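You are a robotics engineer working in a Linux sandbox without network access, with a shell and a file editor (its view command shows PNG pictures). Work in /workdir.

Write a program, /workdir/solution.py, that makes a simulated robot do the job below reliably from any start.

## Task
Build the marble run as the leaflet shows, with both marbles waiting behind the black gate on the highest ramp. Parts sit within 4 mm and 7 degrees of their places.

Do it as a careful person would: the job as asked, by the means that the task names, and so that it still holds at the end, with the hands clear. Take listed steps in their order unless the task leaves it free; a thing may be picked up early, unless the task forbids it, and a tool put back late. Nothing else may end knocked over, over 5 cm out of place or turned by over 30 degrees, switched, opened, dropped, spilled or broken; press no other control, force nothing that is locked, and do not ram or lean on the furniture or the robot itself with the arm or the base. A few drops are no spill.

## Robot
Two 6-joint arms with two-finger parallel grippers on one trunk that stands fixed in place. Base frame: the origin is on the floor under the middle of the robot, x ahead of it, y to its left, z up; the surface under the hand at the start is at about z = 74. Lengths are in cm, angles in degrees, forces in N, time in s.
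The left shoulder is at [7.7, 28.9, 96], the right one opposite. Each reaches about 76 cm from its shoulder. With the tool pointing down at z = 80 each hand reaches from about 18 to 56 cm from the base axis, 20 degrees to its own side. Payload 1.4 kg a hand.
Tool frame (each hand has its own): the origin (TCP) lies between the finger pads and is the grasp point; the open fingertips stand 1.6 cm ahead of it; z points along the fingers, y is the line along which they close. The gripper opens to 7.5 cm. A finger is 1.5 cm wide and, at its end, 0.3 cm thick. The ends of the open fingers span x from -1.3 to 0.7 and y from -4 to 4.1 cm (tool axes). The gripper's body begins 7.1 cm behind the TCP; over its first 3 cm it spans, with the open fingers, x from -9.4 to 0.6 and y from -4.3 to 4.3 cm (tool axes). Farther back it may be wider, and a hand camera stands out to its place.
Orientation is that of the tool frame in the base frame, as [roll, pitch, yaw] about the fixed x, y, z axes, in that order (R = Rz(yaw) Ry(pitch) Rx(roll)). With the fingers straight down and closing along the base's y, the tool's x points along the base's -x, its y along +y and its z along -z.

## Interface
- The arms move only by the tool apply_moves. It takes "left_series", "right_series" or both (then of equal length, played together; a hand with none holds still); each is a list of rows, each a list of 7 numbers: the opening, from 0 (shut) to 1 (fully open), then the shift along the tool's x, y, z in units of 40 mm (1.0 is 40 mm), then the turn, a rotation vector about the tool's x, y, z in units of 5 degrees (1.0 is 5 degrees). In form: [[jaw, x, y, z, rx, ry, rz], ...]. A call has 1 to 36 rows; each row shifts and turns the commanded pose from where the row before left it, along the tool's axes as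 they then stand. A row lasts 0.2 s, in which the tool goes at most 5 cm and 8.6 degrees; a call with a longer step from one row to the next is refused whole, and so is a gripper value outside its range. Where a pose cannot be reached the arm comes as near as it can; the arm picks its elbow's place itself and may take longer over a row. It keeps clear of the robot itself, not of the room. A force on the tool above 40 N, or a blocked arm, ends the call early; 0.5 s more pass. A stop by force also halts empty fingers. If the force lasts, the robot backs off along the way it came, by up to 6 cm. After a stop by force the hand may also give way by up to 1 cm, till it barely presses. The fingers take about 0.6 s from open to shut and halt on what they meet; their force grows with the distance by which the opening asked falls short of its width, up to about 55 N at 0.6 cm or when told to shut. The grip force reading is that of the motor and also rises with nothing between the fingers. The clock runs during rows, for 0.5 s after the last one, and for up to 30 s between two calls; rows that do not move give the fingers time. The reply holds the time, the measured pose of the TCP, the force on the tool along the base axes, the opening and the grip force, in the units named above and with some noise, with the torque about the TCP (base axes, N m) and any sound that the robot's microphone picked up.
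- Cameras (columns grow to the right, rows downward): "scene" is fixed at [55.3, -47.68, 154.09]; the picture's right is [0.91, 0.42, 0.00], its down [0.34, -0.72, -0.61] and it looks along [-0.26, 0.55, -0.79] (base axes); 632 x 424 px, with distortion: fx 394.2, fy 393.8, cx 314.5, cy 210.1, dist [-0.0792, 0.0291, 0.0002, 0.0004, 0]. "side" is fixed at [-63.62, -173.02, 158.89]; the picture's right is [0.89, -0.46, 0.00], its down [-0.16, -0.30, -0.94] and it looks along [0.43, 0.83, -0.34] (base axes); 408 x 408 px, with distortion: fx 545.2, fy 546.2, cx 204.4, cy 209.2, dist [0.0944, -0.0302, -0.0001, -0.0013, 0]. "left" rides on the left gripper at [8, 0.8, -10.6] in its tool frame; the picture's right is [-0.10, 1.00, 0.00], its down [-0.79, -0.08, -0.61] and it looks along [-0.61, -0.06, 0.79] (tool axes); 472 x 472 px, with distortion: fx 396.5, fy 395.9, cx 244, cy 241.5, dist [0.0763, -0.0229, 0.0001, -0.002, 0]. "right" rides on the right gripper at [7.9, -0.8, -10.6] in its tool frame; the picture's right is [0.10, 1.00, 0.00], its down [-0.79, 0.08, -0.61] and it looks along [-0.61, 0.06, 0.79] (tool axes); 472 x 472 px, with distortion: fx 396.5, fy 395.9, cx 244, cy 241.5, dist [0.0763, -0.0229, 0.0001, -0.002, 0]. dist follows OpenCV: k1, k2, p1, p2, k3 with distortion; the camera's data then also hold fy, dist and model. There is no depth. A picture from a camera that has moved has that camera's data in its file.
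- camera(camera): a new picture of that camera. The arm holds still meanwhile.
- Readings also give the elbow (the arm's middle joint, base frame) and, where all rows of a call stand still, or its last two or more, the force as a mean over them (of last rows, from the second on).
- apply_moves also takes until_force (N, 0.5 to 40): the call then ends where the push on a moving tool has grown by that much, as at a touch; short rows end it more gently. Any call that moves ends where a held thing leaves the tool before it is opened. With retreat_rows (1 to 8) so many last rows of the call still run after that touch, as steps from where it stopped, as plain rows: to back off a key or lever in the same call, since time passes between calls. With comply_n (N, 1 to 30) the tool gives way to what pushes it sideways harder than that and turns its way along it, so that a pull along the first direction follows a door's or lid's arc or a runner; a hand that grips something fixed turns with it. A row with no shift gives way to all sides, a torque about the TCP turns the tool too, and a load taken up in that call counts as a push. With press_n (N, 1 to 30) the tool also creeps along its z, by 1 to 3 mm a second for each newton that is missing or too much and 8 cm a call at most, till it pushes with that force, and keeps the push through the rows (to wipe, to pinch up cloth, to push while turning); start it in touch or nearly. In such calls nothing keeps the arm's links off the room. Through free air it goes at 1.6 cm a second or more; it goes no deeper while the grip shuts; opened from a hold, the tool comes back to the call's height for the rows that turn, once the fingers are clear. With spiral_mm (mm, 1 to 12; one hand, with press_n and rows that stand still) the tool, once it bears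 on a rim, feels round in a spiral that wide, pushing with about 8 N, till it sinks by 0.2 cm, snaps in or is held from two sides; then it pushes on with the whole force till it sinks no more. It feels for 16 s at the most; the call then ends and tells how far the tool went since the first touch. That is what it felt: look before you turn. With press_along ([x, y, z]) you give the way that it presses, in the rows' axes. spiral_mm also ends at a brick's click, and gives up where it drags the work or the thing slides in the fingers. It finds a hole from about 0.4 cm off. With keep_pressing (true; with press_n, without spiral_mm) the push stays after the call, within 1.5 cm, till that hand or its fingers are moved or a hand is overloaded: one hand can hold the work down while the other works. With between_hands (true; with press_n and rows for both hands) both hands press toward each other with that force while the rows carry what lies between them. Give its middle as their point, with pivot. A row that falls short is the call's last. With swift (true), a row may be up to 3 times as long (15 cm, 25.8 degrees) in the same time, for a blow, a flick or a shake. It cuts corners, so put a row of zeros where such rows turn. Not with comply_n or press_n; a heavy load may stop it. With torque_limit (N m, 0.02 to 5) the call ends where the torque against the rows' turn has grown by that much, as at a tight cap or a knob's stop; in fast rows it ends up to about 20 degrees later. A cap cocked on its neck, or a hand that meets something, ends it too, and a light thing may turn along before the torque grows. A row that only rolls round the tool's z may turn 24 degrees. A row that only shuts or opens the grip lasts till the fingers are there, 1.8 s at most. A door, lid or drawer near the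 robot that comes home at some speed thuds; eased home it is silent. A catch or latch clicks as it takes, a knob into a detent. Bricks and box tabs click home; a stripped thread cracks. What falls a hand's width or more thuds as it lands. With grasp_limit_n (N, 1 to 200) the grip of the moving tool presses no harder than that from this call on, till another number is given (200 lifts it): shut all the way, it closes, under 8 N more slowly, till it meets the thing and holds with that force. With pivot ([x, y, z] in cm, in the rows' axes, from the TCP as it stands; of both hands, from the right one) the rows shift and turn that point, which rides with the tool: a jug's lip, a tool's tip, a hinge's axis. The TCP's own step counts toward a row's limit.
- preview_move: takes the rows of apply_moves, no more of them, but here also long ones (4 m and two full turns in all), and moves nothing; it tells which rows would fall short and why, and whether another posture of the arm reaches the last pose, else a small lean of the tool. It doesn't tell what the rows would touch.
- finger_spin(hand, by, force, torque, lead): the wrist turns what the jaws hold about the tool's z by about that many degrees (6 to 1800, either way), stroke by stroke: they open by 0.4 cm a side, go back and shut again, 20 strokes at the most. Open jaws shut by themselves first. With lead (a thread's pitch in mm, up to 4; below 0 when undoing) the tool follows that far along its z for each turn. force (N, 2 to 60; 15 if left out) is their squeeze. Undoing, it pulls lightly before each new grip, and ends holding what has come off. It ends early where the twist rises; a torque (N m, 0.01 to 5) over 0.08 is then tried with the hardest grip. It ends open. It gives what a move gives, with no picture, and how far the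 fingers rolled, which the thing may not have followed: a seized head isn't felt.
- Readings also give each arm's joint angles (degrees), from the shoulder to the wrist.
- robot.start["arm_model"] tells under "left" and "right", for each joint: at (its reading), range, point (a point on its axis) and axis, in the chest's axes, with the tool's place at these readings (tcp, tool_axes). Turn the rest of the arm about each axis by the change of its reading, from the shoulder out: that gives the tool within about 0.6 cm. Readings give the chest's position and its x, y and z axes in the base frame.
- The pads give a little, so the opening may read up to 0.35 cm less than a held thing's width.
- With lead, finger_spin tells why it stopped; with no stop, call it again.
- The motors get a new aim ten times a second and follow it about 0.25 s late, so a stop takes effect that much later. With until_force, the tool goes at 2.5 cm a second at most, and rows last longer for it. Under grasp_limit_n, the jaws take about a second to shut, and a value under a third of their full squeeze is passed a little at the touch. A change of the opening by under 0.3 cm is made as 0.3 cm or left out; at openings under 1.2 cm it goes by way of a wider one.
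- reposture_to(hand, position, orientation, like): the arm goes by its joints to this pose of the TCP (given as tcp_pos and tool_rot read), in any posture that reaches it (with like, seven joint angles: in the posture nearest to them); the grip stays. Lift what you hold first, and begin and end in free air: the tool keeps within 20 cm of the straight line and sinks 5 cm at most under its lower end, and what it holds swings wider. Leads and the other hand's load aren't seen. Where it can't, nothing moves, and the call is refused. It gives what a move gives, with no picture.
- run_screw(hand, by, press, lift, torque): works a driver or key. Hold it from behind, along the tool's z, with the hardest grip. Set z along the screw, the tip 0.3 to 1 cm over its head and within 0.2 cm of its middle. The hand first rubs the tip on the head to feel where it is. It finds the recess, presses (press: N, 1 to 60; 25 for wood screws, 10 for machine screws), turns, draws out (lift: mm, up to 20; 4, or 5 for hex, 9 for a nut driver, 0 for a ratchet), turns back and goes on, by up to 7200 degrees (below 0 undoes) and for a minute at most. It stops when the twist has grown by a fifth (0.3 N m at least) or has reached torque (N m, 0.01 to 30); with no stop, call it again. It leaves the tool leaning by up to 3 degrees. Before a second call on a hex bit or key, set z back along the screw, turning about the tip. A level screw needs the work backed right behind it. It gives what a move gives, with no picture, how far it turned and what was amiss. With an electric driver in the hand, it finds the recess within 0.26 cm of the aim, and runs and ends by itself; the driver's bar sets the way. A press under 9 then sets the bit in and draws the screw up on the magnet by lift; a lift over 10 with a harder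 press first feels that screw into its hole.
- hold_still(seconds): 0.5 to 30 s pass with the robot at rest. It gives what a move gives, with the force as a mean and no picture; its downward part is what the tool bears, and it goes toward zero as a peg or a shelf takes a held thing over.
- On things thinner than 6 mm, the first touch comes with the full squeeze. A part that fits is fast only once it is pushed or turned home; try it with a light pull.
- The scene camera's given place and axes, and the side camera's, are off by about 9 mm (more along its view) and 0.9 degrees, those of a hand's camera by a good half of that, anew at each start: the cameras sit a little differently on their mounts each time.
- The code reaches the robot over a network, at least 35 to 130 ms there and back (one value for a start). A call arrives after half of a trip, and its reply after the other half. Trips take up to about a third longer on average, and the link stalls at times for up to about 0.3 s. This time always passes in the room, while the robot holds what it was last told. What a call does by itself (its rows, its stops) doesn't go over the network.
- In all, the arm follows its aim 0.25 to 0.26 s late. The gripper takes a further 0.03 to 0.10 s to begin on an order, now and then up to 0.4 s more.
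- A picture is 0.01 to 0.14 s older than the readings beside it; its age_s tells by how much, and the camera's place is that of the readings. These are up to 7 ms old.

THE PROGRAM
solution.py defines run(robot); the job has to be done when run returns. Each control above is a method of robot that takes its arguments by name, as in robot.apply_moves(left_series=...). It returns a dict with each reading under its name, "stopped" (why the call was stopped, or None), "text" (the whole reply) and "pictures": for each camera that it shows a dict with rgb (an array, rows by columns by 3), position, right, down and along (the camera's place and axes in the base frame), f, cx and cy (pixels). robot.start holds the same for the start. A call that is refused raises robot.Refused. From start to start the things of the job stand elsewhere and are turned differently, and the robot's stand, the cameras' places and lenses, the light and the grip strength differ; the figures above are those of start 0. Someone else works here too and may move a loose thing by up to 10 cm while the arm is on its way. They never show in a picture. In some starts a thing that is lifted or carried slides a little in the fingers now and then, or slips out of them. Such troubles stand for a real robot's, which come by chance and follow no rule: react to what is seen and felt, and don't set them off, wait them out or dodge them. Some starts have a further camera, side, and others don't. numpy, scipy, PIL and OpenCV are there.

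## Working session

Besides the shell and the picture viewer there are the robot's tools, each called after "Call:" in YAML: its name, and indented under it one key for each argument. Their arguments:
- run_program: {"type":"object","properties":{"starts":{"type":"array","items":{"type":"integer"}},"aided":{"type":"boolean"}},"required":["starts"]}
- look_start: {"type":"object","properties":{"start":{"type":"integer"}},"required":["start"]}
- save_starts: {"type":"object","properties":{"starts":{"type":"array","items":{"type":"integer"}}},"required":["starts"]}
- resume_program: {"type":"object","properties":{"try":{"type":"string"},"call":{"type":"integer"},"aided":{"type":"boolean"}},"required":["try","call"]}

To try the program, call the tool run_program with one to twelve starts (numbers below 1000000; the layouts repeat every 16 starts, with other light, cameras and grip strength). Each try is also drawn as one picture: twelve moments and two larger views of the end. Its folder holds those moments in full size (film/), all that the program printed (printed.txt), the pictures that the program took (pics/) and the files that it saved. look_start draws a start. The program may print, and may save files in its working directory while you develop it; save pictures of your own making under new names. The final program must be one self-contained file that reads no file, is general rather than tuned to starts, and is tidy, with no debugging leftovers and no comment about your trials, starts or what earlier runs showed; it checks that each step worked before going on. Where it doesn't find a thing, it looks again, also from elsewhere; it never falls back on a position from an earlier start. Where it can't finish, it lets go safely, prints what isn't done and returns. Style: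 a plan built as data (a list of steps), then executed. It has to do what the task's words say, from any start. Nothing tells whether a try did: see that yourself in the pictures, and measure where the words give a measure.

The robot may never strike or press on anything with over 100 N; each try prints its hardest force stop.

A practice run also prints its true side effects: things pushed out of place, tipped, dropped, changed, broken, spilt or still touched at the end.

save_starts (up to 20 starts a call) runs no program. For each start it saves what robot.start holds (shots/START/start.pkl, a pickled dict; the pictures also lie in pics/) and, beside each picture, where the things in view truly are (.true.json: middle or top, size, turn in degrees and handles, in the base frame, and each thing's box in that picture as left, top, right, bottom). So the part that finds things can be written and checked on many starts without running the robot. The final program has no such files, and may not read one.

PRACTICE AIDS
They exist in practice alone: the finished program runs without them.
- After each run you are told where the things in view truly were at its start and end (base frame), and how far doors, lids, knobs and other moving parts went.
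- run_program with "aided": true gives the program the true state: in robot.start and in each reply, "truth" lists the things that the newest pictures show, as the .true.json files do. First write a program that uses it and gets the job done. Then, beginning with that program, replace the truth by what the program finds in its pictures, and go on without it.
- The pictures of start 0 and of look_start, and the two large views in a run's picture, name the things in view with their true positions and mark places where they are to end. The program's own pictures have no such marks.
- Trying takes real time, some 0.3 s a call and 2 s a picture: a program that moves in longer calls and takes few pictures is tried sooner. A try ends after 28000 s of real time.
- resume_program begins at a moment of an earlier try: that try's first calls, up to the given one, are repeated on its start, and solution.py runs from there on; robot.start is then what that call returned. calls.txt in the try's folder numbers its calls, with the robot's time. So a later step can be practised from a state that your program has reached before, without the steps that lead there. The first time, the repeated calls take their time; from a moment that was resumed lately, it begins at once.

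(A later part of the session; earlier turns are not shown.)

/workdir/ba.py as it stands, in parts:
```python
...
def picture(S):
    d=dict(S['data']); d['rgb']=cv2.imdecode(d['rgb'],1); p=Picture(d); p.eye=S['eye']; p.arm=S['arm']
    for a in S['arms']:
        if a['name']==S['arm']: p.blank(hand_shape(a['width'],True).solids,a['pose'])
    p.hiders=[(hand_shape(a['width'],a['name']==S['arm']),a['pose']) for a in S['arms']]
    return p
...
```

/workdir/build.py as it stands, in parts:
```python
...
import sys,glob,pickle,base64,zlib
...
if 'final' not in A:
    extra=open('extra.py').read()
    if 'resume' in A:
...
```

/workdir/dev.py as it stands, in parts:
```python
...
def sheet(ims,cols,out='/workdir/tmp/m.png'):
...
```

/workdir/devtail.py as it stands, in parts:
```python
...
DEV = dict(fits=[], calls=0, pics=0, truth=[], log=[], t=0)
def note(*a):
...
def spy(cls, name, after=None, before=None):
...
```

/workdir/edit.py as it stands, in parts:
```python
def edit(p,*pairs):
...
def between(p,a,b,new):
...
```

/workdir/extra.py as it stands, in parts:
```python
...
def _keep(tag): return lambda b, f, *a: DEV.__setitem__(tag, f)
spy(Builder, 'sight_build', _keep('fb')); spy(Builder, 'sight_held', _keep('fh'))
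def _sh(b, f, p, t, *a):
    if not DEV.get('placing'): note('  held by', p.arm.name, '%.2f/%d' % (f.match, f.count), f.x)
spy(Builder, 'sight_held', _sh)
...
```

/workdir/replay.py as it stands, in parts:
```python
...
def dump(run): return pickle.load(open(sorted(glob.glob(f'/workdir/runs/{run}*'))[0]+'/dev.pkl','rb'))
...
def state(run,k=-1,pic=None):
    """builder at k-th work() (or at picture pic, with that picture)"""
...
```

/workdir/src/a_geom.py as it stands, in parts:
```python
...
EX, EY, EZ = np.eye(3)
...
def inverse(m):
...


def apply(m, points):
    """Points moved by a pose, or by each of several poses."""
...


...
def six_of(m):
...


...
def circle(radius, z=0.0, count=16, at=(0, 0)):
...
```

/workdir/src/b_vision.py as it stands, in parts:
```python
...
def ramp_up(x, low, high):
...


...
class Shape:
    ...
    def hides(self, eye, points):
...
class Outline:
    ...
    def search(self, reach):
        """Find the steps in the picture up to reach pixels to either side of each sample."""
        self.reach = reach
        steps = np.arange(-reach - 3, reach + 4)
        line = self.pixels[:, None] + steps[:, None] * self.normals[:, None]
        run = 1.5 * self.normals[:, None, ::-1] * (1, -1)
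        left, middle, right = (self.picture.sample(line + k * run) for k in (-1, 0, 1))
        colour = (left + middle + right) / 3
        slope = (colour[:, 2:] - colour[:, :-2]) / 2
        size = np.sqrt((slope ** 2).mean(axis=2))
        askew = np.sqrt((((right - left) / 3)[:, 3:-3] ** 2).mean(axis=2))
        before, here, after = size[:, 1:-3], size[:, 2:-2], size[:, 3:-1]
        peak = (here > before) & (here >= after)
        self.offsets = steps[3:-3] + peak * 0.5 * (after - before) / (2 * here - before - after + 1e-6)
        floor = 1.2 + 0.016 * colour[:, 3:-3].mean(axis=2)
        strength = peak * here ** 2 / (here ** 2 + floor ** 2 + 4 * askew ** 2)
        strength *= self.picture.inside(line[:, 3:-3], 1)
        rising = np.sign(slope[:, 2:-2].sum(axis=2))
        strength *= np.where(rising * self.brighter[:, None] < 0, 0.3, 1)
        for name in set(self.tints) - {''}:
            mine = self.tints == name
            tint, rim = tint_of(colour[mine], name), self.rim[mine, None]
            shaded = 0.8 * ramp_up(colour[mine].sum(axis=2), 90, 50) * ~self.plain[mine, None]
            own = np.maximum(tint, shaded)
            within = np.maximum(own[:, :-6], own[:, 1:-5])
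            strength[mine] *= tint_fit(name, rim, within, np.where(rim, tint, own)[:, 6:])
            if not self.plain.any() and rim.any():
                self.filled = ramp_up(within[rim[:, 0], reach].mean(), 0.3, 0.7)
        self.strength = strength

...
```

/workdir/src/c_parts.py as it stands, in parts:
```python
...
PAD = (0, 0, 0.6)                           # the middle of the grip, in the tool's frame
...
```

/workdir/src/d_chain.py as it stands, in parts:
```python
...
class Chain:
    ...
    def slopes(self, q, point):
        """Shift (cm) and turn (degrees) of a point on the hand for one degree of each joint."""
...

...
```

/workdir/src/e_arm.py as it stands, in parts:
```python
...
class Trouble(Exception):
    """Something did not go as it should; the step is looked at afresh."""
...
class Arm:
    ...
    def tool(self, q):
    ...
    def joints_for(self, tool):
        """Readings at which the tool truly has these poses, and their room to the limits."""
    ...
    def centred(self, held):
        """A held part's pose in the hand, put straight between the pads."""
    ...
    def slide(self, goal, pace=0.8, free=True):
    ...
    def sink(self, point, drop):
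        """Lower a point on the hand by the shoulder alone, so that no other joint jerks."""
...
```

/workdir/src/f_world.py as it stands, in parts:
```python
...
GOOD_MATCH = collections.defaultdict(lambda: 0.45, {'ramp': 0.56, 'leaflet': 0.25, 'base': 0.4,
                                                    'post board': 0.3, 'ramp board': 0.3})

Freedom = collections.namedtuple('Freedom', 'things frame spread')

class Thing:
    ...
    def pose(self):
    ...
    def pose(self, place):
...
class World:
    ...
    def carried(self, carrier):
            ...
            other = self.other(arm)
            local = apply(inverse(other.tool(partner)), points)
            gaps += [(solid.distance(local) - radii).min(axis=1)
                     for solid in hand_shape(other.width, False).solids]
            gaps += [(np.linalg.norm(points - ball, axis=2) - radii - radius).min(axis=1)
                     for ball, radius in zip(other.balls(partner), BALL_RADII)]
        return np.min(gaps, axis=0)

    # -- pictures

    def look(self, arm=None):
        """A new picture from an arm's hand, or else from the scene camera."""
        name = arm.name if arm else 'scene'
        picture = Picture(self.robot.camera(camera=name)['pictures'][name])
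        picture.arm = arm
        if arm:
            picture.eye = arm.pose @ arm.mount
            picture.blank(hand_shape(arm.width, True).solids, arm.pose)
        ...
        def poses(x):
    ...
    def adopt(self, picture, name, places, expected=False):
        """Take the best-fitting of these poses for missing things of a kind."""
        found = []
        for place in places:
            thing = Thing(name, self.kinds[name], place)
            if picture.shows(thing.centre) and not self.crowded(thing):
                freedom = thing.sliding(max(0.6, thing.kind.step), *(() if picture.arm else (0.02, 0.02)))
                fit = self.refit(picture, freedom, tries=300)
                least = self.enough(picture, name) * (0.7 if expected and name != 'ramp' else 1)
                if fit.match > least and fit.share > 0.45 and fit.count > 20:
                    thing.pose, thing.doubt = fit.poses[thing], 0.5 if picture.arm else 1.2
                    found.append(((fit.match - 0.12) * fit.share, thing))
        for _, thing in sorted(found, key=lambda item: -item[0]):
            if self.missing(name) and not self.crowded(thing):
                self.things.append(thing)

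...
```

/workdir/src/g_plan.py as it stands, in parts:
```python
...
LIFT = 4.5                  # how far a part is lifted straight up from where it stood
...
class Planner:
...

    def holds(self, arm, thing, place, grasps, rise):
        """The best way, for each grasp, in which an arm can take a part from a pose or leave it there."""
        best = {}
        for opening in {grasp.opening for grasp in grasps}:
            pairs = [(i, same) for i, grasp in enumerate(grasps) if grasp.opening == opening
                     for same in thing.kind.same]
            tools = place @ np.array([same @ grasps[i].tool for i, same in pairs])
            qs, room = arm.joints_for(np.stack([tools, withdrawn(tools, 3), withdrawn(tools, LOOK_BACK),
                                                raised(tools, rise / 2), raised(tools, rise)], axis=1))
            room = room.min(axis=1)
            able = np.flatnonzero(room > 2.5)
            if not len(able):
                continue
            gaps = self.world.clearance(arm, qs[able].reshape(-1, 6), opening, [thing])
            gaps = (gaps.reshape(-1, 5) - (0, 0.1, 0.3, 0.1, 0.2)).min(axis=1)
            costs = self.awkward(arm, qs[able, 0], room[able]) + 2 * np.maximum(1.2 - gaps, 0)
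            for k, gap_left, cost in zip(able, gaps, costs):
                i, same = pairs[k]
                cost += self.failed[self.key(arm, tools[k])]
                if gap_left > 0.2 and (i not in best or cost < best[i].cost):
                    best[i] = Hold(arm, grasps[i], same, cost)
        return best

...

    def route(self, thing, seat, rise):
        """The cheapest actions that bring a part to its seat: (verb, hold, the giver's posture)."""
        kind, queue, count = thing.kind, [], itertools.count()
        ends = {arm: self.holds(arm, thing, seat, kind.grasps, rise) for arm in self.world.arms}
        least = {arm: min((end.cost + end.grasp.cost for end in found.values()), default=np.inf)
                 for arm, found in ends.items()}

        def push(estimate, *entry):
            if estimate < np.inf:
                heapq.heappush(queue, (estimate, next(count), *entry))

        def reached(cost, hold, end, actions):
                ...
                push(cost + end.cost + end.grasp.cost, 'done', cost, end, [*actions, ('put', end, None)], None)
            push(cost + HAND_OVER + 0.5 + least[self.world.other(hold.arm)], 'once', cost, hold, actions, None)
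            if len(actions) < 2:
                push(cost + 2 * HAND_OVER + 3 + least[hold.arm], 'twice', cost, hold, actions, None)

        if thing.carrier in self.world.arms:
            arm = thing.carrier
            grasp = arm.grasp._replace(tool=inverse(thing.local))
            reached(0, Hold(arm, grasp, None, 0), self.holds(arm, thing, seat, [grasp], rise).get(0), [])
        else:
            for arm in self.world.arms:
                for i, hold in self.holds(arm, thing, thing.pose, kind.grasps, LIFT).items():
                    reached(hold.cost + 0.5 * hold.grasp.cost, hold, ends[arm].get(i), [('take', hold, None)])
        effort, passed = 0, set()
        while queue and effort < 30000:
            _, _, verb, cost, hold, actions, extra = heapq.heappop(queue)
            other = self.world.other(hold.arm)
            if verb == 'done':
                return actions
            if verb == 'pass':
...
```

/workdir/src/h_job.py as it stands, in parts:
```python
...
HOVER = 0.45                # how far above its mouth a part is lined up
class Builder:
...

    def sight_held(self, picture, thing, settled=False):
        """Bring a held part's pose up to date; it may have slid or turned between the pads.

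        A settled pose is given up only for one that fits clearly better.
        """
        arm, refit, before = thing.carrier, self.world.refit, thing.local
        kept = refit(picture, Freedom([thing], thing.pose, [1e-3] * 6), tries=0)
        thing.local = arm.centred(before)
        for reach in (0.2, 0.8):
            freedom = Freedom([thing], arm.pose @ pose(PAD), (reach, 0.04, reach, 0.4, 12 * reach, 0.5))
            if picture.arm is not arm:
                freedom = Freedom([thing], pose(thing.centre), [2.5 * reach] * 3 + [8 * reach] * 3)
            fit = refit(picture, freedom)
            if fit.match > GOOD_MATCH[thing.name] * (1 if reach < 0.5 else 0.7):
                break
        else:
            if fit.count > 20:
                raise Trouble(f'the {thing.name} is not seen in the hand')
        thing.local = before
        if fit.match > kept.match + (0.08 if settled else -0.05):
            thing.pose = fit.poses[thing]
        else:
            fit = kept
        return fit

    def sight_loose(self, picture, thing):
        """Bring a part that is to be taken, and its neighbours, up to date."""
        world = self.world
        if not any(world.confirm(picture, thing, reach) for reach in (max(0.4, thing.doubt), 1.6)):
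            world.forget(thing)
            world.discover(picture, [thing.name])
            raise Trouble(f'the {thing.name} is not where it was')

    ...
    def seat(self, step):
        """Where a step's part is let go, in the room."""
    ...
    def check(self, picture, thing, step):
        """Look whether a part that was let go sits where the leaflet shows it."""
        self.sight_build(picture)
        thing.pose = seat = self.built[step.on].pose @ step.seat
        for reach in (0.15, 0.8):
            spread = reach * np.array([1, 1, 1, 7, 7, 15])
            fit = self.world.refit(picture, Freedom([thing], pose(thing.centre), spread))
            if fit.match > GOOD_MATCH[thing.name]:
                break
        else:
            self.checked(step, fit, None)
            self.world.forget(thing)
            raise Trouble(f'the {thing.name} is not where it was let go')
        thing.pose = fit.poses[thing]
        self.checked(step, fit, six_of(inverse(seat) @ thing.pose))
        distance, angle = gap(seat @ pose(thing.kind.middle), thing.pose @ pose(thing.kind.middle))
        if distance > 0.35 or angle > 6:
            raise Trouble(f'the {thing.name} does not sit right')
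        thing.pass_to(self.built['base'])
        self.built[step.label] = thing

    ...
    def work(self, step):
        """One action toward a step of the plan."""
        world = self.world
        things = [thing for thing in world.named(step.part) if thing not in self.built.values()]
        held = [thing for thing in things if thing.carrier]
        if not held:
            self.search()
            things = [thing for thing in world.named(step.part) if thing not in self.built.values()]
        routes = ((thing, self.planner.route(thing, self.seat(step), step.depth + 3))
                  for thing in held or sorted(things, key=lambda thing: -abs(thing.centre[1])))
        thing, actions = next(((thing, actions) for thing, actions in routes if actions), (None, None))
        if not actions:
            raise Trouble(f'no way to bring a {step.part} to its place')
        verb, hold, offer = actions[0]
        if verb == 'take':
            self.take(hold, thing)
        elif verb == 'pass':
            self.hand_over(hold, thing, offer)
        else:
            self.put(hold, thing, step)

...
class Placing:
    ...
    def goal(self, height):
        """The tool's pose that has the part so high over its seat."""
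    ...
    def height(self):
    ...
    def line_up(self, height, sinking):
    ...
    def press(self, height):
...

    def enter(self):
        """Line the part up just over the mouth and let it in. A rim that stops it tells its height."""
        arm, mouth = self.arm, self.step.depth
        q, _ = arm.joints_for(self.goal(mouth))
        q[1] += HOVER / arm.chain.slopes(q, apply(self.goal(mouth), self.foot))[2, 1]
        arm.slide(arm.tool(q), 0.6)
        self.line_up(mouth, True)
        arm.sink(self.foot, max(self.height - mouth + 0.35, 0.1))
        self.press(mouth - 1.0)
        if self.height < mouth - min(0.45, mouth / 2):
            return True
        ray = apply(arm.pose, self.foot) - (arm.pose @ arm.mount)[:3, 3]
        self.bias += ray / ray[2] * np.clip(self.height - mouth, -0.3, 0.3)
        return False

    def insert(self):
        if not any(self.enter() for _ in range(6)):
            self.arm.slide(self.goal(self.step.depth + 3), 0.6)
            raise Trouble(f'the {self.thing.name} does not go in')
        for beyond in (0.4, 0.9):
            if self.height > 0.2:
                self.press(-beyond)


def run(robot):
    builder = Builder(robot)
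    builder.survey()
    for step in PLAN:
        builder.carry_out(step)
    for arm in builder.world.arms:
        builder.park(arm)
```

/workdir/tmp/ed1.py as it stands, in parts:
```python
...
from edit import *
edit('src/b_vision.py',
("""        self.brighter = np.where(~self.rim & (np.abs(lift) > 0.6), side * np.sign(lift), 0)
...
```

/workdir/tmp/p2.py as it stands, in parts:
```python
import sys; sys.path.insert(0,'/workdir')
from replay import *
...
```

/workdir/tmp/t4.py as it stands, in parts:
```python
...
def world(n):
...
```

```bash
cd /workdir && cat > tmp/ed2.py <<'EOF'
import sys; sys.path.insert(0,'/workdir')
from edit import *
edit('src/b_vision.py',
("""                self.filled = ramp_up(within[rim[:, 0], reach].mean(), 0.3, 0.7)
""","""                sides = np.rint(np.arctan2(*self.normals[self.rim].T) * 2 / np.pi).astype(int) % 4
                share = 1 / np.maximum(np.bincount(sides), 10)[sides]
                self.filled = ramp_up(np.average(within[self.rim, reach], weights=share), 0.4, 0.75)
"""))
edit('src/f_world.py',
("""    # -- pictures
""","""    def screened(self, eyes, point, skip):
        \"\"\"For each camera place, how much of a point's surroundings other things hide from it.\"\"\"
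        spots = point + circle(1.5, 0, 4)
        hidden = np.zeros((len(spots), len(eyes)), bool)
        for thing in self.things:
            if thing not in skip and np.linalg.norm(thing.centre - point) < thing.kind.radius + 15:
                back = inverse(thing.pose)
                hidden |= [thing.kind.hider.hides(spot, apply(back, eyes)) for spot in apply(back, spots)]
        return hidden.mean(axis=0)

    # -- pictures
"""))
edit('src/g_plan.py',
("""    def holds(self, arm, thing, place, grasps, rise):
        \"\"\"The best way, for each grasp, in which an arm can take a part from a pose or leave it there.\"\"\"
        best = {}
""","""    def holds(self, arm, thing, grasps, site):
        \"\"\"The best way, for each grasp, in which an arm can take a part from a site or leave it there.\"\"\"
        best, (place, rise, watch) = {}, site
"""),
("""            for k, gap_left, cost in zip(able, gaps, costs):
""","""            costs += 1.5 * self.world.screened((tools[able] @ arm.mount)[:, :3, 3], watch, [thing])
            for k, gap_left, cost in zip(able, gaps, costs):
"""),
("def route(self, thing, seat, rise):","def route(self, thing, seat):"),
("self.holds(arm, thing, seat, kind.grasps, rise) for","self.holds(arm, thing, kind.grasps, seat) for"),
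("self.holds(arm, thing, seat, [grasp], rise).get(0)","self.holds(arm, thing, [grasp], seat).get(0)"),
("self.holds(arm, thing, thing.pose, kind.grasps, LIFT).items()","self.holds(arm, thing, kind.grasps, Site(thing.pose, LIFT, thing.centre)).items()"),
("""PARKS =""","""Site = collections.namedtuple('Site', 'pose rise watch')        # watch: the point to keep in sight
PARKS ="""))
between('h_job.py',"    def sight_held(","    def sight_loose(",'''    def sight_held(self, picture, thing, settled=False):
        """Bring a held part's pose up to date; it may have slid or turned between the pads.

        A settled pose is given up only for one that fits clearly better.
        """
        arm, refit, before = thing.carrier, self.world.refit, thing.local
        kept = refit(picture, Freedom([thing], thing.pose, [1e-3] * 6), tries=0)
        thing.local, fits = arm.centred(before), []
        for reach in (0.2, 0.8):
            freedom = Freedom([thing], arm.pose @ pose(PAD), (reach, 0.04, reach, 0.4, 12 * reach, 0.5))
            if picture.arm is not arm:
                freedom = Freedom([thing], pose(thing.centre), [2.5 * reach] * 3 + [8 * reach] * 3)
            fits.append(refit(picture, freedom))
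        thing.local = before
        fit = fits[bool(fits[1].match > fits[0].match + 0.04)]
        if fit.match < kept.match + (0.06 if settled else -0.05):
            fit = kept
        if fit.count > 20 and fit.match < EXPECTED * GOOD_MATCH[thing.name]:
            raise Trouble(f'the {thing.name} is not seen in the hand')
        thing.pose = fit.poses[thing]
        return fit

''')
edit('src/f_world.py',
("Freedom = collections","EXPECTED = 0.75             # the share of a good match that will do for a thing where it should be\n\nFreedom = collections"),
("(0.7 if expected and name != 'ramp' else 1)","(EXPECTED if expected and name != 'ramp' else 1)"))
edit('src/h_job.py',
("""            if fit.match > GOOD_MATCH[thing.name]:
                break
        else:
            self.checked""","""            if fit.match > GOOD_MATCH[thing.name] * (EXPECTED if reach < 0.5 else 1):
                break
        else:
            self.checked"""),
("""        routes = ((thing, self.planner.route(thing, self.seat(step), step.depth + 3))
""","""        seat = self.seat(step)
        site = Site(seat, step.depth + 3, apply(seat, step.foot) + (step.depth + 0.3) * EZ)
        routes = ((thing, self.planner.route(thing, site))
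"""))
between('h_job.py',"    def enter(self):","def run(robot)",'''    def enter(self):
        """Line the part up just over the mouth and press it home. A rim that stops it tells its height."""
        arm, mouth = self.arm, self.step.depth
        q, _ = arm.joints_for(self.goal(mouth))
        q[1] += HOVER / arm.chain.slopes(q, apply(self.goal(mouth), self.foot))[2, 1]
        arm.slide(arm.tool(q), 0.6)
        self.line_up(mouth, True)
        arm.sink(self.foot, max(self.height - mouth + 0.35, 0.1))
        self.press(mouth - 1.0)
        slack = min(0.4, mouth / 2)
        if self.height < mouth - slack:
            for beyond in (0.4, 0.9):
                if self.height > 0.2:
                    self.press(-beyond)
            return self.height < slack
        ray = apply(arm.pose, self.foot) - (arm.pose @ arm.mount)[:3, 3]
        self.bias += ray / ray[2] * np.clip(self.height - mouth, -0.3, 0.3)
        return False

    def insert(self):
        if not any(self.enter() for _ in range(6)):
            self.arm.slide(self.goal(self.step.depth + 3), 0.6)
            raise Trouble(f'the {self.thing.name} does not go in')


''')
edit('extra.py',("spy(Builder, 'sight_build', _keep('fb')); ","""spy(Builder, 'sight_build', _keep('fb')); 
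spy(Builder, 'checked', lambda b, r, s, f, off: note('  . parts', *['%s %.2f/%d' % (t.name[:3], h.mean(), len(h)) for t, h in zip(DEV['fb'].poses, DEV['fb'].hits) if len(h)]))
"""))
EOF
python3 tmp/ed2.py && python3 tmp/p2.py && python3 build.py resume 017 193
```

```text
30 blue post 0.64/93 [ 0.05  0.01  0.01 -0.08  0.08 -0.01] 1.0 
31 blue post 0.53/93 [ 0.03 -0.   -0.02 -0.08  0.1  -0.  ] 1.0 [0.02 0.04 0.09]
34 blue post 0.53/93 [-0.01 -0.    0.02 -0.12  0.06  0.04] 1.0 [-0.03 -0.01 -0.01]
50 green post 0.80/148 [-0.14  0.06  0.06 -0.93 -0.74 -0.52] 1.0 
51 green post 0.88/149 [-0.02  0.02 -0.27 -0.48  0.83 -0.29] 1.0 [-0.02 -0.02 -0.04]
57 green post 0.85/118 [ 0.03  0.02 -0.04 -0.45 -0.09 -0.37] 1.0 [ 0.03  0.02 -0.01]
72 yellow post 0.84/205 [-0.03  0.1  -0.1  -0.27 -0.21 -1.45] 1.0 
73 yellow post 0.66/212 [-0.  0.  0.  0.  0.  0.] 0.9517508577628336 [-0.1   0.42 -0.59]
79 yellow post 0.71/155 [-0. -0.  0.  0. -0.  0.] 1.0 [-0.1   0.43 -0.62]
80 yellow post 0.63/129 [ 0.05  0.01 -0.64 -0.02  0.73 -0.52] 1.0 [-0.05  0.01 -0.  ]
37 blue post 0.50/94 [-0.01 -0.02  0.02  0.24 -0.08  0.27] 1.0
60 green post 0.83/134 [-0.02  0.01 -0.01 -0.36  0.8  -0.4 ] 1.0
83 yellow post 0.29/197 None 0.49112056376620117
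the yellow post is not where it was let go
27 cup 0.69/150 [ 0.02 -0.08 -0.01 -0.22  0.17  0.01] 1.0
resume 017_start0 call 193
2282 lines
```

```bash
cd /workdir && cat > tmp/p4.py <<'EOF'
import sys; sys.path.insert(0,'/workdir')
from replay import *
np.set_printoptions(precision=2,suppress=True)
D=dump('017'); ims=[]
b,p=state(D,pic=72); t,=b.world.carried(p.arm); b.sight_held(p,t); good=t.local
def show(p,f,k=3,box=(150,0,310,300)):
    im=cv2.resize(np.clip(255*(p.rgb/255)**.7,0,255).astype(np.uint8),None,fx=k,fy=k,interpolation=cv2.INTER_CUBIC)
    for u,h in zip(f.outlines[0].pixels,f.hits[0]):
        x,y=np.rint((u+.5)*k-.5).astype(int); im[y:y+2,x:x+2]=(0,255,0) if h>.4 else (255,0,255)
    return im[::-1,::-1][170*k:470*k,160*k:260*k]
for n in (73,79):
    b,p=state(D,pic=n); t,=b.world.carried(p.arm); arm=p.arm; before=t.local
    for start in (before,good):
      for reach in (.2,.8):
        t.local=arm.centred(start)
        f=b.world.refit(p,Freedom([t], arm.pose @ pose(PAD), (reach, 0.04, reach, 0.4, 12 * reach, 0.5)))
        print(n,reach,'%.2f/%d'%(f.match,f.count),f.x,six_of(inverse(good)@inverse(arm.pose)@f.poses[t]))
      ims.append(show(p,f))
sheet(ims,4)
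EOF
python3 tmp/p4.py
```

```text
73 0.2 0.58/212 [ 0.19  0.02 -0.27 -0.08 -1.39 -0.15] [ -0.17  -0.05  -0.23  -2.01  -0.4  178.7 ]
73 0.8 0.55/210 [-0.03  0.04 -0.55  0.17  0.05 -0.12] [ -0.19  -0.06   0.1    0.24  -0.06 178.6 ]
73 0.2 0.78/202 [ 0.57  0.1  -0.17 -0.11  1.36 -1.69] [  -0.01    0.     -0.05   -1.84   -0.33 -179.82]
73 0.8 0.79/205 [ 0.65  0.09 -0.23 -0.17  0.92 -1.7 ] [  -0.05   -0.01   -0.02   -1.15   -0.25 -179.8 ]
79 0.2 0.49/159 [ 0.1   0.05 -0.01 -0.2  -1.85  0.12] [  0.05  -0.    -0.45  -2.72  -0.7  178.47]
79 0.8 0.62/155 [-0.21  0.09 -0.36 -0.12 -0.46 -0.46] [  0.08   0.01  -0.02  -0.56  -0.31 179.01]
79 0.2 0.77/154 [ 0.63  0.08 -0.21 -0.24  0.27 -1.25] [  0.03   0.    -0.02   0.14  -0.08 179.8 ]
79 0.8 0.78/154 [ 0.65  0.08 -0.24 -0.26  0.08 -1.26] [  0.01   0.     0.    -0.16  -0.09 179.82]
```

View /workdir/tmp/m.png

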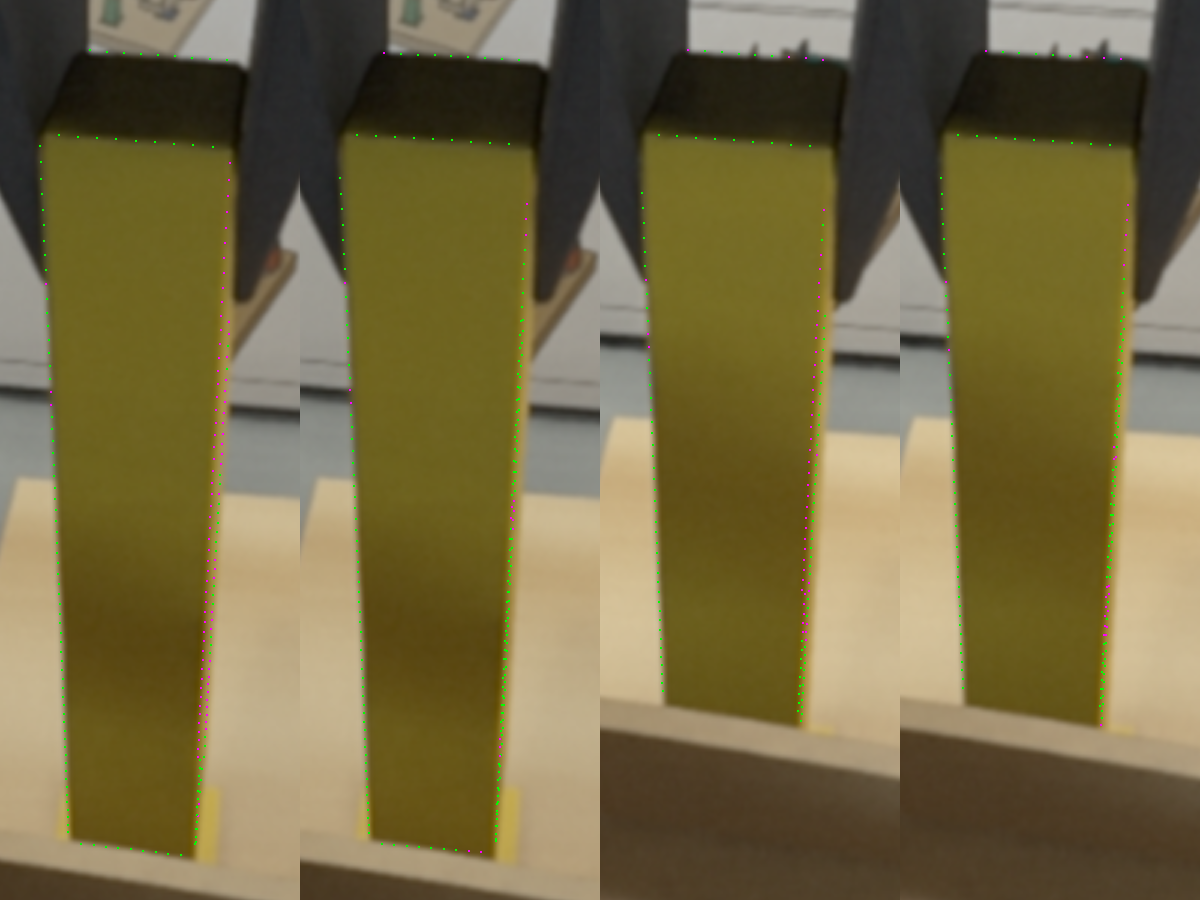

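Call:
resume_program:
  try: "017_start0"
  call: 193
  aided: true

```text
start 0: the program ran to its end; ended at 821 s after 234 calls; force stops 0; side effects: none; picture: runs/018_start0/film.png
truly, at the start (base frame, cm): marble run base middle [41.3, -2.3, 75.5], turned -94.0 degrees; catch cup middle [31.9, -22.5, 76.3], turned -93.0 degrees; red post middle [45.4, -22.8, 83.2], turned -93.0 degrees; wooden ramp middle [24.0, 22.4, 78.4], turned -71.0 degrees; yellow post middle [45.0, -30.3, 81.4], turned -93.0 degrees; wooden ramp middle [30.1, 24.5, 78.4], turned -71.0 degrees; green post middle [39.4, -22.4, 79.6], turned -93.0 degrees; wooden ramp middle [36.1, 26.6, 78.4], turned -71.0 degrees; blue post middle [35.7, -30.2, 77.8], turned 119.0 degrees; wooden ramp middle [43.7, 23.7, 78.1], turned -68.0 degrees; start gate middle [31.5, -30.5, 76.7], turned -93.0 degrees; glass marble middle [21.9, -11.6, 75.2], turned 93.0 degrees; glass marble middle [24.3, -28.1, 76.3], turned -93.0 degrees; ramp board middle [32.3, 25.3, 75.6], turned -71.0 degrees; post board middle [34.2, -26.2, 75.1], turned -93.0 degrees; marble run leaflet middle [66.9, 4.3, 87.3], turned -95.0 degrees
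truly, at the end (base frame, cm): marble run base middle [41.3, -2.3, 75.5], turned -94.0 degrees; catch cup middle [47.4, -8.8, 78.0], turned 113.0 degrees; red post middle [47.2, -3.7, 82.9], turned -93.0 degrees; wooden ramp middle [47.2, -4.4, 92.5], turned 87.0 degrees; yellow post middle [42.7, 3.6, 81.1], turned -3.0 degrees; wooden ramp middle [35.4, -0.3, 85.2], turned -94.0 degrees; green post middle [35.4, -0.9, 79.3], turned -4.0 degrees; wooden ramp middle [39.3, -8.2, 81.6], turned -4.0 degrees; blue post middle [39.9, -8.2, 77.5], turned 86.0 degrees; wooden ramp middle [43.3, 3.6, 88.8], turned 177.0 degrees; start gate middle [31.5, -30.5, 76.7], turned -93.0 degrees; glass marble middle [21.9, -11.6, 75.2], turned 93.0 degrees; glass marble middle [24.3, -28.1, 76.3], turned -93.0 degrees; post board middle [34.2, -26.2, 75.1], turned -93.0 degrees
yellow post: the yellow post is not seen in the hand
yellow post: the yellow post is not seen in the hand
yellow post: the yellow post is not seen in the hand
ramp on the red post: the ramp was not gripped as meant
gate: the gate is not where it was
gate: the gate is not where it was
gate: the right arm was stopped: out of reach
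gate: the right arm was stopped: out of reach
^^^^^^^^^^^^^^^^^^^^^^^^^^^^^^
  File "solution.py", line 1974, in approach
    arm.follow(path, 0.9 if back else 0.6)
    ~~~~~~~~~~^^^^^^^^^^^^^^^^^^^^^^^^^^^^
  File "solution.py", line 2189, in g
    r = f(self, *a, **k)
  File "solution.py", line 1141, in follow
    self.send(np.where(moving, aims + aims[-1:] * 2 + [self.lead(path[-1])], self.aim))
    ~~~~~~~~~^^^^^^^^^^^^^^^^^^^^^^^^^^^^^^^^^^^^^^^^^^^^^^^^^^^^^^^^^^^^^^^^^^^^^^^^^^
  File "solution.py", line 2189, in g
    r = f(self, *a, **k)
  File "solution.py", line 1107, in send
    raise Trouble(f"the {self.name} arm was stopped: {reply['stopped'] or 'out of reach'}")
<run_path>.Trouble: the right arm was stopped: out of reach

[427c 149p 32s] end, robot time 821.2
```

```bash
cd /workdir && ./lg 018 "WORK yellow" | cut -c1-200
```

```text
[193c 69p] WORK yellow post
[193c 69p] route yellow post [45.91 -30.61 81.34] ['take right .3 [-.3 . 5.7] [.3 . -.9]', 'put right .5 [-.3 . 5.7] [.3 . -.9]']
[196c 70p] loose yellow post [46.25 -30.64 81.15] .82/198 [.33 -.03 -.2 -.29 -.32 .76]
[198c 71p] loose yellow post [46.26 -30.49 81.22] .82/204 [.02 .15 .07 -.19 -.27 1.49]
[201c 71p] grip right 0 1.92
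[203c 72p] held by right .84/204 [-.08 .12 -.02 -.11 -.37 -1.82]
[203c 72p] WORK yellow post
[203c 72p] route yellow post [46.12 -30.39 85.53] ['put right .6 [-.4 -.1 5.6] [.3 -. -.9]']
[208c 74p] TROUBLE the yellow post is not seen in the hand
[208c 74p] WORK yellow post
[208c 74p] route yellow post [43.56 3.38 83.8] ['put right .7 [-. .1 5.4] [. -.4 -.9]']
[214c 77p] TROUBLE the yellow post is not seen in the hand
[214c 77p] WORK yellow post
[214c 77p] route yellow post [43.52 3.61 83.57] ['put right .6 [-. . 5.4] [. -.3 -.9]']
[218c 79p] TROUBLE the yellow post is not seen in the hand
[218c 79p] WORK yellow post
[218c 79p] route yellow post [43.31 3.34 83.5] ['put right .7 [. -.2 5.2] [-. -.3 -.9]']
[241c 90p] lined up h 2.28 [-.01 .05 -1.53 -.13 .07] bias [. . .] TRUE [-5.68 1.01 6.6] yaw 89 tilt 2 err [-.14 .08 .18] base [41.3, -2.3]-94
[245c 91p] pressed to 1.10: h 2.24 F [2.7 2.7 .7] slid [. . -.] TRUE [-5.88 .99 6.6] yaw 89 tilt 3 err [-.16 .09 .14] base [41.3, -2.3]-94
[253c 95p] lined up h 2.60 [-.04 -.02 -.16 .13 .1] bias [. -.08 .14] TRUE [-5.88 .99 7.1] yaw 89 tilt 3 err [-.13 .14 .15] base [41.3, -2.3]-94
[257c 96p] pressed to 1.10: h 1.86 F [1.5 1.5 .8] slid [-.08 .3 3.82] TRUE [-5.88 .99 6.6] yaw 90 tilt 4 err [-.09 .16 -.11] base [41.3, -2.3]-94
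[261c 98p] lined up h 2.08 [.02 .04 .37 .39 -.14] bias [-. .05 -.1] TRUE [-5.97 .79 6.6] yaw 90 tilt 1 err [-.08 .15 -.11] base [41.3, -2.3]-94
[265c 99p] pressed to 1.10: h .81 F [-2.6 -1.5 -2.] slid [. -. -.] TRUE [-6.08 .88 5.3] yaw 90 tilt 1 err [-.03 .14 -.09] base [41.3, -2.3]-94
[268c 100p] pressed to -.40: h .05 F [-4.4 -3.4 -1.4] slid [. -. .] TRUE [-5.98 .89 4.5] yaw 90 tilt 1 err [-.12 .13 -.05] base [41.3, -2.3]-94
[269c 100p] grip right 3.6 3.62
[271c 101p] CHECK yellow post .75/187 [-.1 -.19 -.18 -.58 -.24 -1.11] TRUE [-5.98 .99 4.5] yaw 90 tilt 0 err [-.21 .11 -.18] base [41.3, -2.3]-94
[271c 101p] WORK ramp on the yellow post
[271c 101p] route ramp [44.57 23.69 78.18] ['take left 1.3 [-5.2 . 4.4] [.8 . -.6]', 'pass right 3.4 [1.9 . 3.5] [-.3 . -.9]', 'put right .6 [1.9 . 3.5] [-.3 . -.9]']
[274c 102p] loose ramp [44.55 23.92 77.94] .78/414 [-.02 .24 -.24 .41 .05 -.07]
[276c 103p] loose ramp [44.54 23.92 77.93] .80/397 [-.01 -. -.01 .46 .17 -.05]
[278c 103p] grip left 0 3.74
[280c 104p] held by left .82/320 [-. -. .02 -.55 .26 .32]
[280c 104p] WORK ramp on the yellow post
[280c 104p] route ramp [44.53 23.88 82.29] ['pass right 3.4 [1.9 . 3.5] [-.3 . -.9]', 'put right .6 [1.9 . 3.5] [-.3 . -.9]']
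[283c 105p] held by left .62/320 [. -. . -.75 -.01 .05]
[285c 106p] held by right .68/374 [-.08 .04 -. .28 .2 -.27]
[287c 107p] held by right .68/371 [.02 -.01 -.06 .23 -.08 -.67]
[291c 107p] grip right 0 3.73
[292c 107p] grip left 5.1 5.14
[294c 107p] resync left
[296c 108p] held by right .63/331 [.01 . .01 -.3 .09 .08]
[296c 108p] WORK ramp on the yellow post
[296c 108p] route ramp [23.95 -7.89 100.98] ['put right .7 [2. . 3.6] [-.3 . -.9]']
[302c 111p] lined up h 2.27 [-.03 -.02 .64 .53 .3] bias [. . .] TRUE [-6.13 1.68 14.2] yaw -89 tilt 1 err [.04 .14 .05] base [41.3, -2.3]-94
[306c 112p] pressed to 1.10: h .77 F [5.3 5.5 1.8] slid [. -. .] TRUE [-6.03 1.58 12.7] yaw -88 tilt 0 err [-.03 .08 .04] base [41.3, -2.3]-94
[309c 113p] pressed to -.40: h .28 F [4.7 5.6 2.1] slid [. -. .] TRUE [-6.03 1.58 12.3] yaw -88 tilt 1 err [.03 .11 -.05] base [41.3, -2.3]-94
[312c 114p] pressed to -.90: h .28 F [4.4 4.9 2.5] slid [. -. .] TRUE [-6.03 1.58 12.3] yaw -88 tilt 1 err [.03 .16 -.04] base [41.3, -2.3]-94
[313c 114p] grip right 5.1 5.14
[315c 115p] CHECK ramp on the yellow post .77/496 [.08 .03 .26 .98 -.03 -.68] TRUE [-6.03 1.58 12.2] yaw -89 tilt 0 err [.01 .14 .03] base [41.3, -2.3]-94
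[315c 115p] WORK red post
[315c 115p] route red post [46.59 -23.04 83.01] ['take right .4 [-.3 . 7.5] [.3 . -.9]', 'put right .8 [-.3 . 7.5] [.3 . -.9]']
[317c 116p] loose red post [46.56 -23.18 83.05] .97/201 [-.03 -.15 .04 -.28 -.2 .41]
[319c 117p] loose red post [46.42 -23.13 83.16] .95/231 [-.14 .05 .1 -.18 .17 1.34]
[321c 117p] grip right 0 1.92
[323c 118p] held by right .91/223 [.06 -.01 -.12 -.24 -.09 -1.21]
[323c 118p] WORK red post
[323c 118p] route red post [46.41 -23.09 87.86] ['put right .8 [-.2 . 7.5] [.4 -. -.9]']
[330c 121p] lined up h 2.22 [-. -.04 .06 .1 -.08] bias [. . .] TRUE [.89 5.98 8.5] yaw -1 tilt 1 err [.05 .05 .02] base [41.3, -2.3]-94
[334c 122p] pressed to 1.10: h 1.79 F [4.1 3.9 1.2] slid [. -. -.] TRUE [.99 5.88 8.1] yaw -1 tilt 1 err [.06 .05 -.01] base [41.3, -2.3]-94
[336c 123p] lined up h 2.09 [.19 .03 .21 -.16 -.08] bias [.16 .01 -.3] TRUE [.99 5.88 8.1] yaw -1 tilt 0 err [. .12 -.01] base [41.3, -2.3]-94
[340c 124p] pressed to 1.10: h 1.66 F [6. 3.8 1.4] slid [. -. -.] TRUE [.99 5.88 7.7] yaw -1 tilt 1 err [.03 .09 -.04] base [41.3, -2.3]-94
[343c 125p] pressed to -.40: h .29 F [3.6 1.3 1.3] slid [. -. -.] TRUE [.99 5.88 6.3] yaw -1 tilt 1 err [.03 .1 -.01] base [41.3, -2.3]-94
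[346c 126p] pressed to -.90: h .28 F [7.6 5.6 3.6] slid [-. -. -.] TRUE [.99 5.98 6.3] yaw -1 tilt 0 err [.01 .19 -.02] base [41.3, -2.3]-94
[347c 126p] grip right 3.6 3.62
[349c 127p] CHECK red post .91/184 [.02 -.1 -.06 .45 -.02 .52] TRUE [.99 5.98 6.3] yaw -1 tilt 0 err [-.01 .11 -.06] base [41.3, -2.3]-94
[349c 127p] WORK ramp on the red post
[349c 127p] route ramp [24.8 22.19 78.43] ['take left .1 [4.2 . 3.2] [. . -1.]', 'pass right 4.0 [-5.2 . 4.3] [.9 . -.5]', 'put right 1.2 [-5.2 . 4.3] [.9 . -.5]']
[350c 127p] resync right
[353c 128p] loose ramp [24.78 22.24 78.47] .74/217 [-.02 .06 .04 -.06 -.07 -.08]
[355c 129p] loose ramp [24.77 22.23 78.43] .73/224 [-.01 -.02 -.04 -.01 .06 .1]
[357c 129p] grip left 0 3.73
[359c 130p] held by left .72/208 [-.01 . .04 .08 .29 .47]
[359c 130p] WORK ramp on the red post
[359c 130p] route ramp [24.68 22.3 82.76] ['pass right 4.0 [-5.2 . 4.3] [.9 . -.5]', 'put right 1.2 [-5.2 . 4.3] [.9 . -.5]']
[362c 131p] held by left .57/208 [-. .01 .02 -.03 -.18 .33]
[364c 132p] held by right .62/400 [-.02 .03 -.31 -.12 -.05 -.38]
[366c 133p] held by right .64/375 [.35 .11 -.24 .4 -.23 .94]
[372c 133p] grip right 0 .22
[373c 133p] grip right 5.1 5.09
[374c 133p] TROUBLE the ramp was not gripped as meant
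[374c 133p] WORK ramp on the red post
[374c 133p] route ramp [34.7 -1.12 103.54] ['pass right 4.1 [-5.2 . 4.3] [.9 . -.5]', 'put right 1.2 [-5.2 . 4.3] [.9 . -.5]']
[375c 133p] resync right
[377c 133p] resync right
[380c 134p] held by left .57/206 [.32 .01 -.15 -.01 -6.07 .47]
[382c 135p] held by right .63/386 [-.11 .09 -.35 .26 .36 -.17]
[383c 135p] resync right
[385c 136p] held by right .62/390 [.05 -.09 -.26 .16 .08 -.09]
[389c 136p] grip right 0 3.74
[390c 136p] grip left 5.1 5.14
[393c 137p] held by right .74/366 [-.01 .02 -.03 .7 -.1 -.3]
[393c 137p] WORK ramp on the red post
[393c 137p] route ramp [35.23 -1.75 104.16] ['put right 1.5 [-5.2 . 4.4] [.9 -. -.5]']
[398c 139p] lined up h 2.22 [.03 -.01 .69 .67 -.19] bias [. . .] TRUE [1.49 5.92 17.9] yaw -179 tilt 1 err [.04 .21 .02] base [41.3, -2.3]-94
[402c 140p] pressed to 1.10: h .87 F [1.1 -.8 -.9] slid [. . -.] TRUE [1.58 6.03 16.6] yaw -179 tilt 1 err [-.06 .16 -.03] base [41.3, -2.3]-94
[405c 141p] pressed to -.40: h .17 F [-.7 -.3 -1.2] slid [-. . -.] TRUE [1.48 6.02 15.9] yaw -179 tilt 1 err [.03 .17 -.04] base [41.3, -2.3]-94
[406c 141p] grip right 5.1 5.14
[408c 142p] CHECK ramp on the red post .77/416 [.04 -. .08 .01 -1.42 .07] TRUE [1.68 6.03 15.9] yaw -179 tilt 1 err [-.06 .15 -.14] base [41.3, -2.3]-94
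[408c 142p] WORK gate
[408c 142p] route gate [32.27 -30.83 76.5] ['take right 2.2 [. .4 3.4] [. -.5 -.9]', 'put right 1.9 [. .4 3.4] [. -.5 -.9]']
[411c 143p] loose gate [32.75 -30.91 76.52] .47/103 [.48 -.08 .02 .14 .08 .52]
[413c 144p] forget gate [32.75 -30.91 76.52]
[413c 144p] TROUBLE the gate is not where it was
[413c 144p] WORK gate
[413c 144p] route gate [32.71 -30.91 76.6] ['take right 1.9 [. .4 3.4] [. -.5 -.9]', 'put right 1.9 [. .4 3.4] [. -.5 -.9]']
[415c 145p] forget gate [32.71 -30.91 76.6]
[415c 145p] TROUBLE the gate is not where it was
[415c 145p] WORK gate
[415c 145p] route gate [32.67 -30.83 76.57] ['take right 2.0 [. .4 3.4] [. -.5 -.9]', 'put right 1.9 [. .4 3.4] [. -.5 -.9]']
[417c 146p] loose gate [32.85 -30.82 76.44] .51/99 [.18 . -.13 .02 -. -.12]
[419c 147p] loose gate [32.98 -30.87 76.44] .56/100 [.13 -.05 -. -.02 -.03 -.18]
[420c 147p] resync right
[421c 147p] TROUBLE the right arm was stopped: out of reach
[421c 147p] WORK gate
[421c 147p] route gate [32.98 -30.87 76.44] ['take right 2.0 [. .4 3.4] [. -.5 -.9]', 'put right 1.9 [. .4 3.4] [. -.5 -.9]']
[423c 148p] loose gate [32.85 -30.87 76.35] .51/100 [-.13 .01 -.09 -.05 -.08 .08]
[425c 149p] loose gate [32.97 -30.89 76.45] .51/102 [.12 -.02 .1 -.07 -.05 -.1]
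[426c 149p] resync right
[427c 149p] TROUBLE the right arm was stopped: out of reach
<run_path>.Trouble: the right arm was stopped: out of reach

[427c 149p] end, robot time 821.2
```

```bash
cd /workdir && python3 view.py 018 4 0.9 73:0@80,100,400,472 74:0@80,100,400,472 77:0@80,100,400,472 79:0@80,100,400,472 90:0@80,100,400,472 95:0@80,100,400,472 96:1@80,100,400,472 101:-1@80,100,400,472; ./lg 018 "WORK yellow" -v | grep "see h" | head -32 | cut -c1-150
```

```text
73; right; yello 0.44/204
74; right; yello 0.25/210
77; right; yello 0.28/210
79; right; yello 0.23/210
90; right; yello 0.40/209
95; right; yello 0.44/209
96; right; yello 0.46/210
101; right; yello 0.75/187
[206c 73p] . see h 5.01 miss [.91 1.18 3.01 -2.89 2.4] held .49/210 [.23 -.27 .66] build .78/225 [.15 .16 .13]
[210c 75p] . see h 5.01 miss [.66 .74 2.16 -2.52 -.12] held .44/210 [.04 -.05 -.15] build .77/221 [.02 .02 .03]
[212c 76p] . see h 2.23 miss [.2 .05 .22 -.35 .07] held .34/210 [-. . .] build .70/247 [-.01 -.03 .01]
[216c 78p] . see h 5.21 miss [.83 .72 1.52 -2.93 -1.24] held .45/210 [.19 -.28 -.89] build .76/215 [.02 -.01 -.03]
[220c 80p] . see h 5.03 miss [.89 .73 2.29 -2.96 .11] held .45/210 [. -.01 -.] build .79/211 [-.03 .02 .02]
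[222c 81p] . see h 2.25 miss [.08 -.41 -2.38 -.5 .65] held .38/209 [-.07 -.06 -2.49] build .71/234 [-.03 .01 -.]
[224c 82p] . see h 2.24 miss [.03 -.25 -2.1 -.34 -.23] held .38/209 [. . -.] build .70/244 [.01 -.03 -.01]
[226c 83p] . see h 2.25 miss [.03 -.24 -2.09 -.34 -.22] held .40/209 [. . -.] build .70/242 [-.01 .01 .]
[228c 84p] . see h 2.26 miss [.01 -.23 -2.04 -.29 -.14] held .41/209 [. . -.] build .69/239 [.02 -.02 -.01]
[230c 85p] . see h 2.27 miss [-.03 -.12 -1.87 -.23 -.1] held .40/209 [. . -.] build .69/241 [. .02 -.01]
[232c 86p] . see h 2.27 miss [-.09 -.04 -1.71 -.1 .05] held .38/209 [. . -.] build .69/240 [-.03 .03 .01]
[234c 87p] . see h 2.27 miss [-.04 -.01 -1.67 -.18 .05] held .44/209 [. . -.] build .68/242 [.03 -.03 .]
[236c 88p] . see h 2.27 miss [.06 -.06 -1.78 -.34 .03] held .41/209 [. . -.] build .69/254 [.01 -.04 -.02]
[238c 89p] . see h 2.27 miss [-.1 .1 -1.42 -. .13] held .43/209 [. . -.] build .68/240 [-. .03 .02]
[240c 90p] . see h 2.28 miss [.02 -.01 -1.67 -.25 .07] held .40/209 [. . -.] build .69/248 [-.01 .04 .01]
[245c 91p] . see h 2.24 miss [-.07 -.06 -.51 .26 .42] held .41/209 [. . -.] build .69/237 [-.01 -.02 -.03]
[247c 92p] . see h 2.58 miss [.06 -.01 -.1 -.01 .11] held .47/209 [. . -.] build .69/241 [.01 -.03 .]
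[249c 93p] . see h 2.60 miss [-.05 -.01 -.15 .16 .13] held .49/209 [. . -.] build .70/237 [.02 .02 .02]
[251c 94p] . see h 2.60 miss [-.04 -.02 -.15 .15 .11] held .46/209 [. . -.] build .70/237 [-.01 . .01]
[253c 95p] . see h 2.60 miss [-.04 -.02 -.16 .13 .1] held .44/209 [. . -.] build .71/236 [-.02 .02 .]
[257c 96p] . see h 1.86 miss [-.24 .26 2.95 .49 -.12] held .58/203 [-.08 .3 3.82] build .69/225 [.01 -.04 -.04]
[259c 97p] . see h 2.10 miss [.06 -.12 -.03 .24 -.19] held .55/210 [-. -. -.] build .70/228 [.08 -.06 .04]
[261c 98p] . see h 2.08 miss [.02 .04 .37 .39 -.14] held .51/206 [-. . -.] build .72/232 [-.03 -.01 .01]
[265c 99p] . see h .81 miss [-.48 -.41 -1.03 1.56 -.13] held .50/174 [. -. -.] build .65/230 [. -.02 -.06]
[268c 100p] . see h .05 miss [-.76 -.64 -1.73 2.3 -.13] held .47/165 [. -. .] build .63/226 [.02 -.01 -.01]
[298c 109p] . see h 5.42 miss [.55 -.03 1.98 -2.79 .67] held .63/331 [.01 -.02 .12] build .73/500 [.11 -.05 -.2]
[300c 110p] . see h 2.24 miss [.08 -.08 .07 .36 .64] held .62/331 [. -. .] build .72/493 [-.01 -.02 .09]
[302c 111p] . see h 2.27 miss [-.03 -.02 .64 .53 .3] held .62/331 [. -. .] build .77/459 [-.01 .04 -.03]
[306c 112p] . see h .77 miss [-.06 -.23 -.7 1.07 -.03] held .64/331 [. -. .] build .69/467 [-.06 .04 .01]
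[309c 113p] . see h .28 miss [-.2 -.28 -1.58 2.03 -.1] held .64/331 [. -. .] build .69/435 [.01 -.03 .02]
[312c 114p] . see h .28 miss [-.26 -.29 -1.78 2.29 -.07] held .64/331 [. -. .] build .75/416 [-.02 .03 -.02]
[326c 119p] . see h 4.86 miss [.99 .57 2.17 -3.14 .06] held .85/223 [-.01 . .04] build .79/259 [.1 -.15 .01]
```

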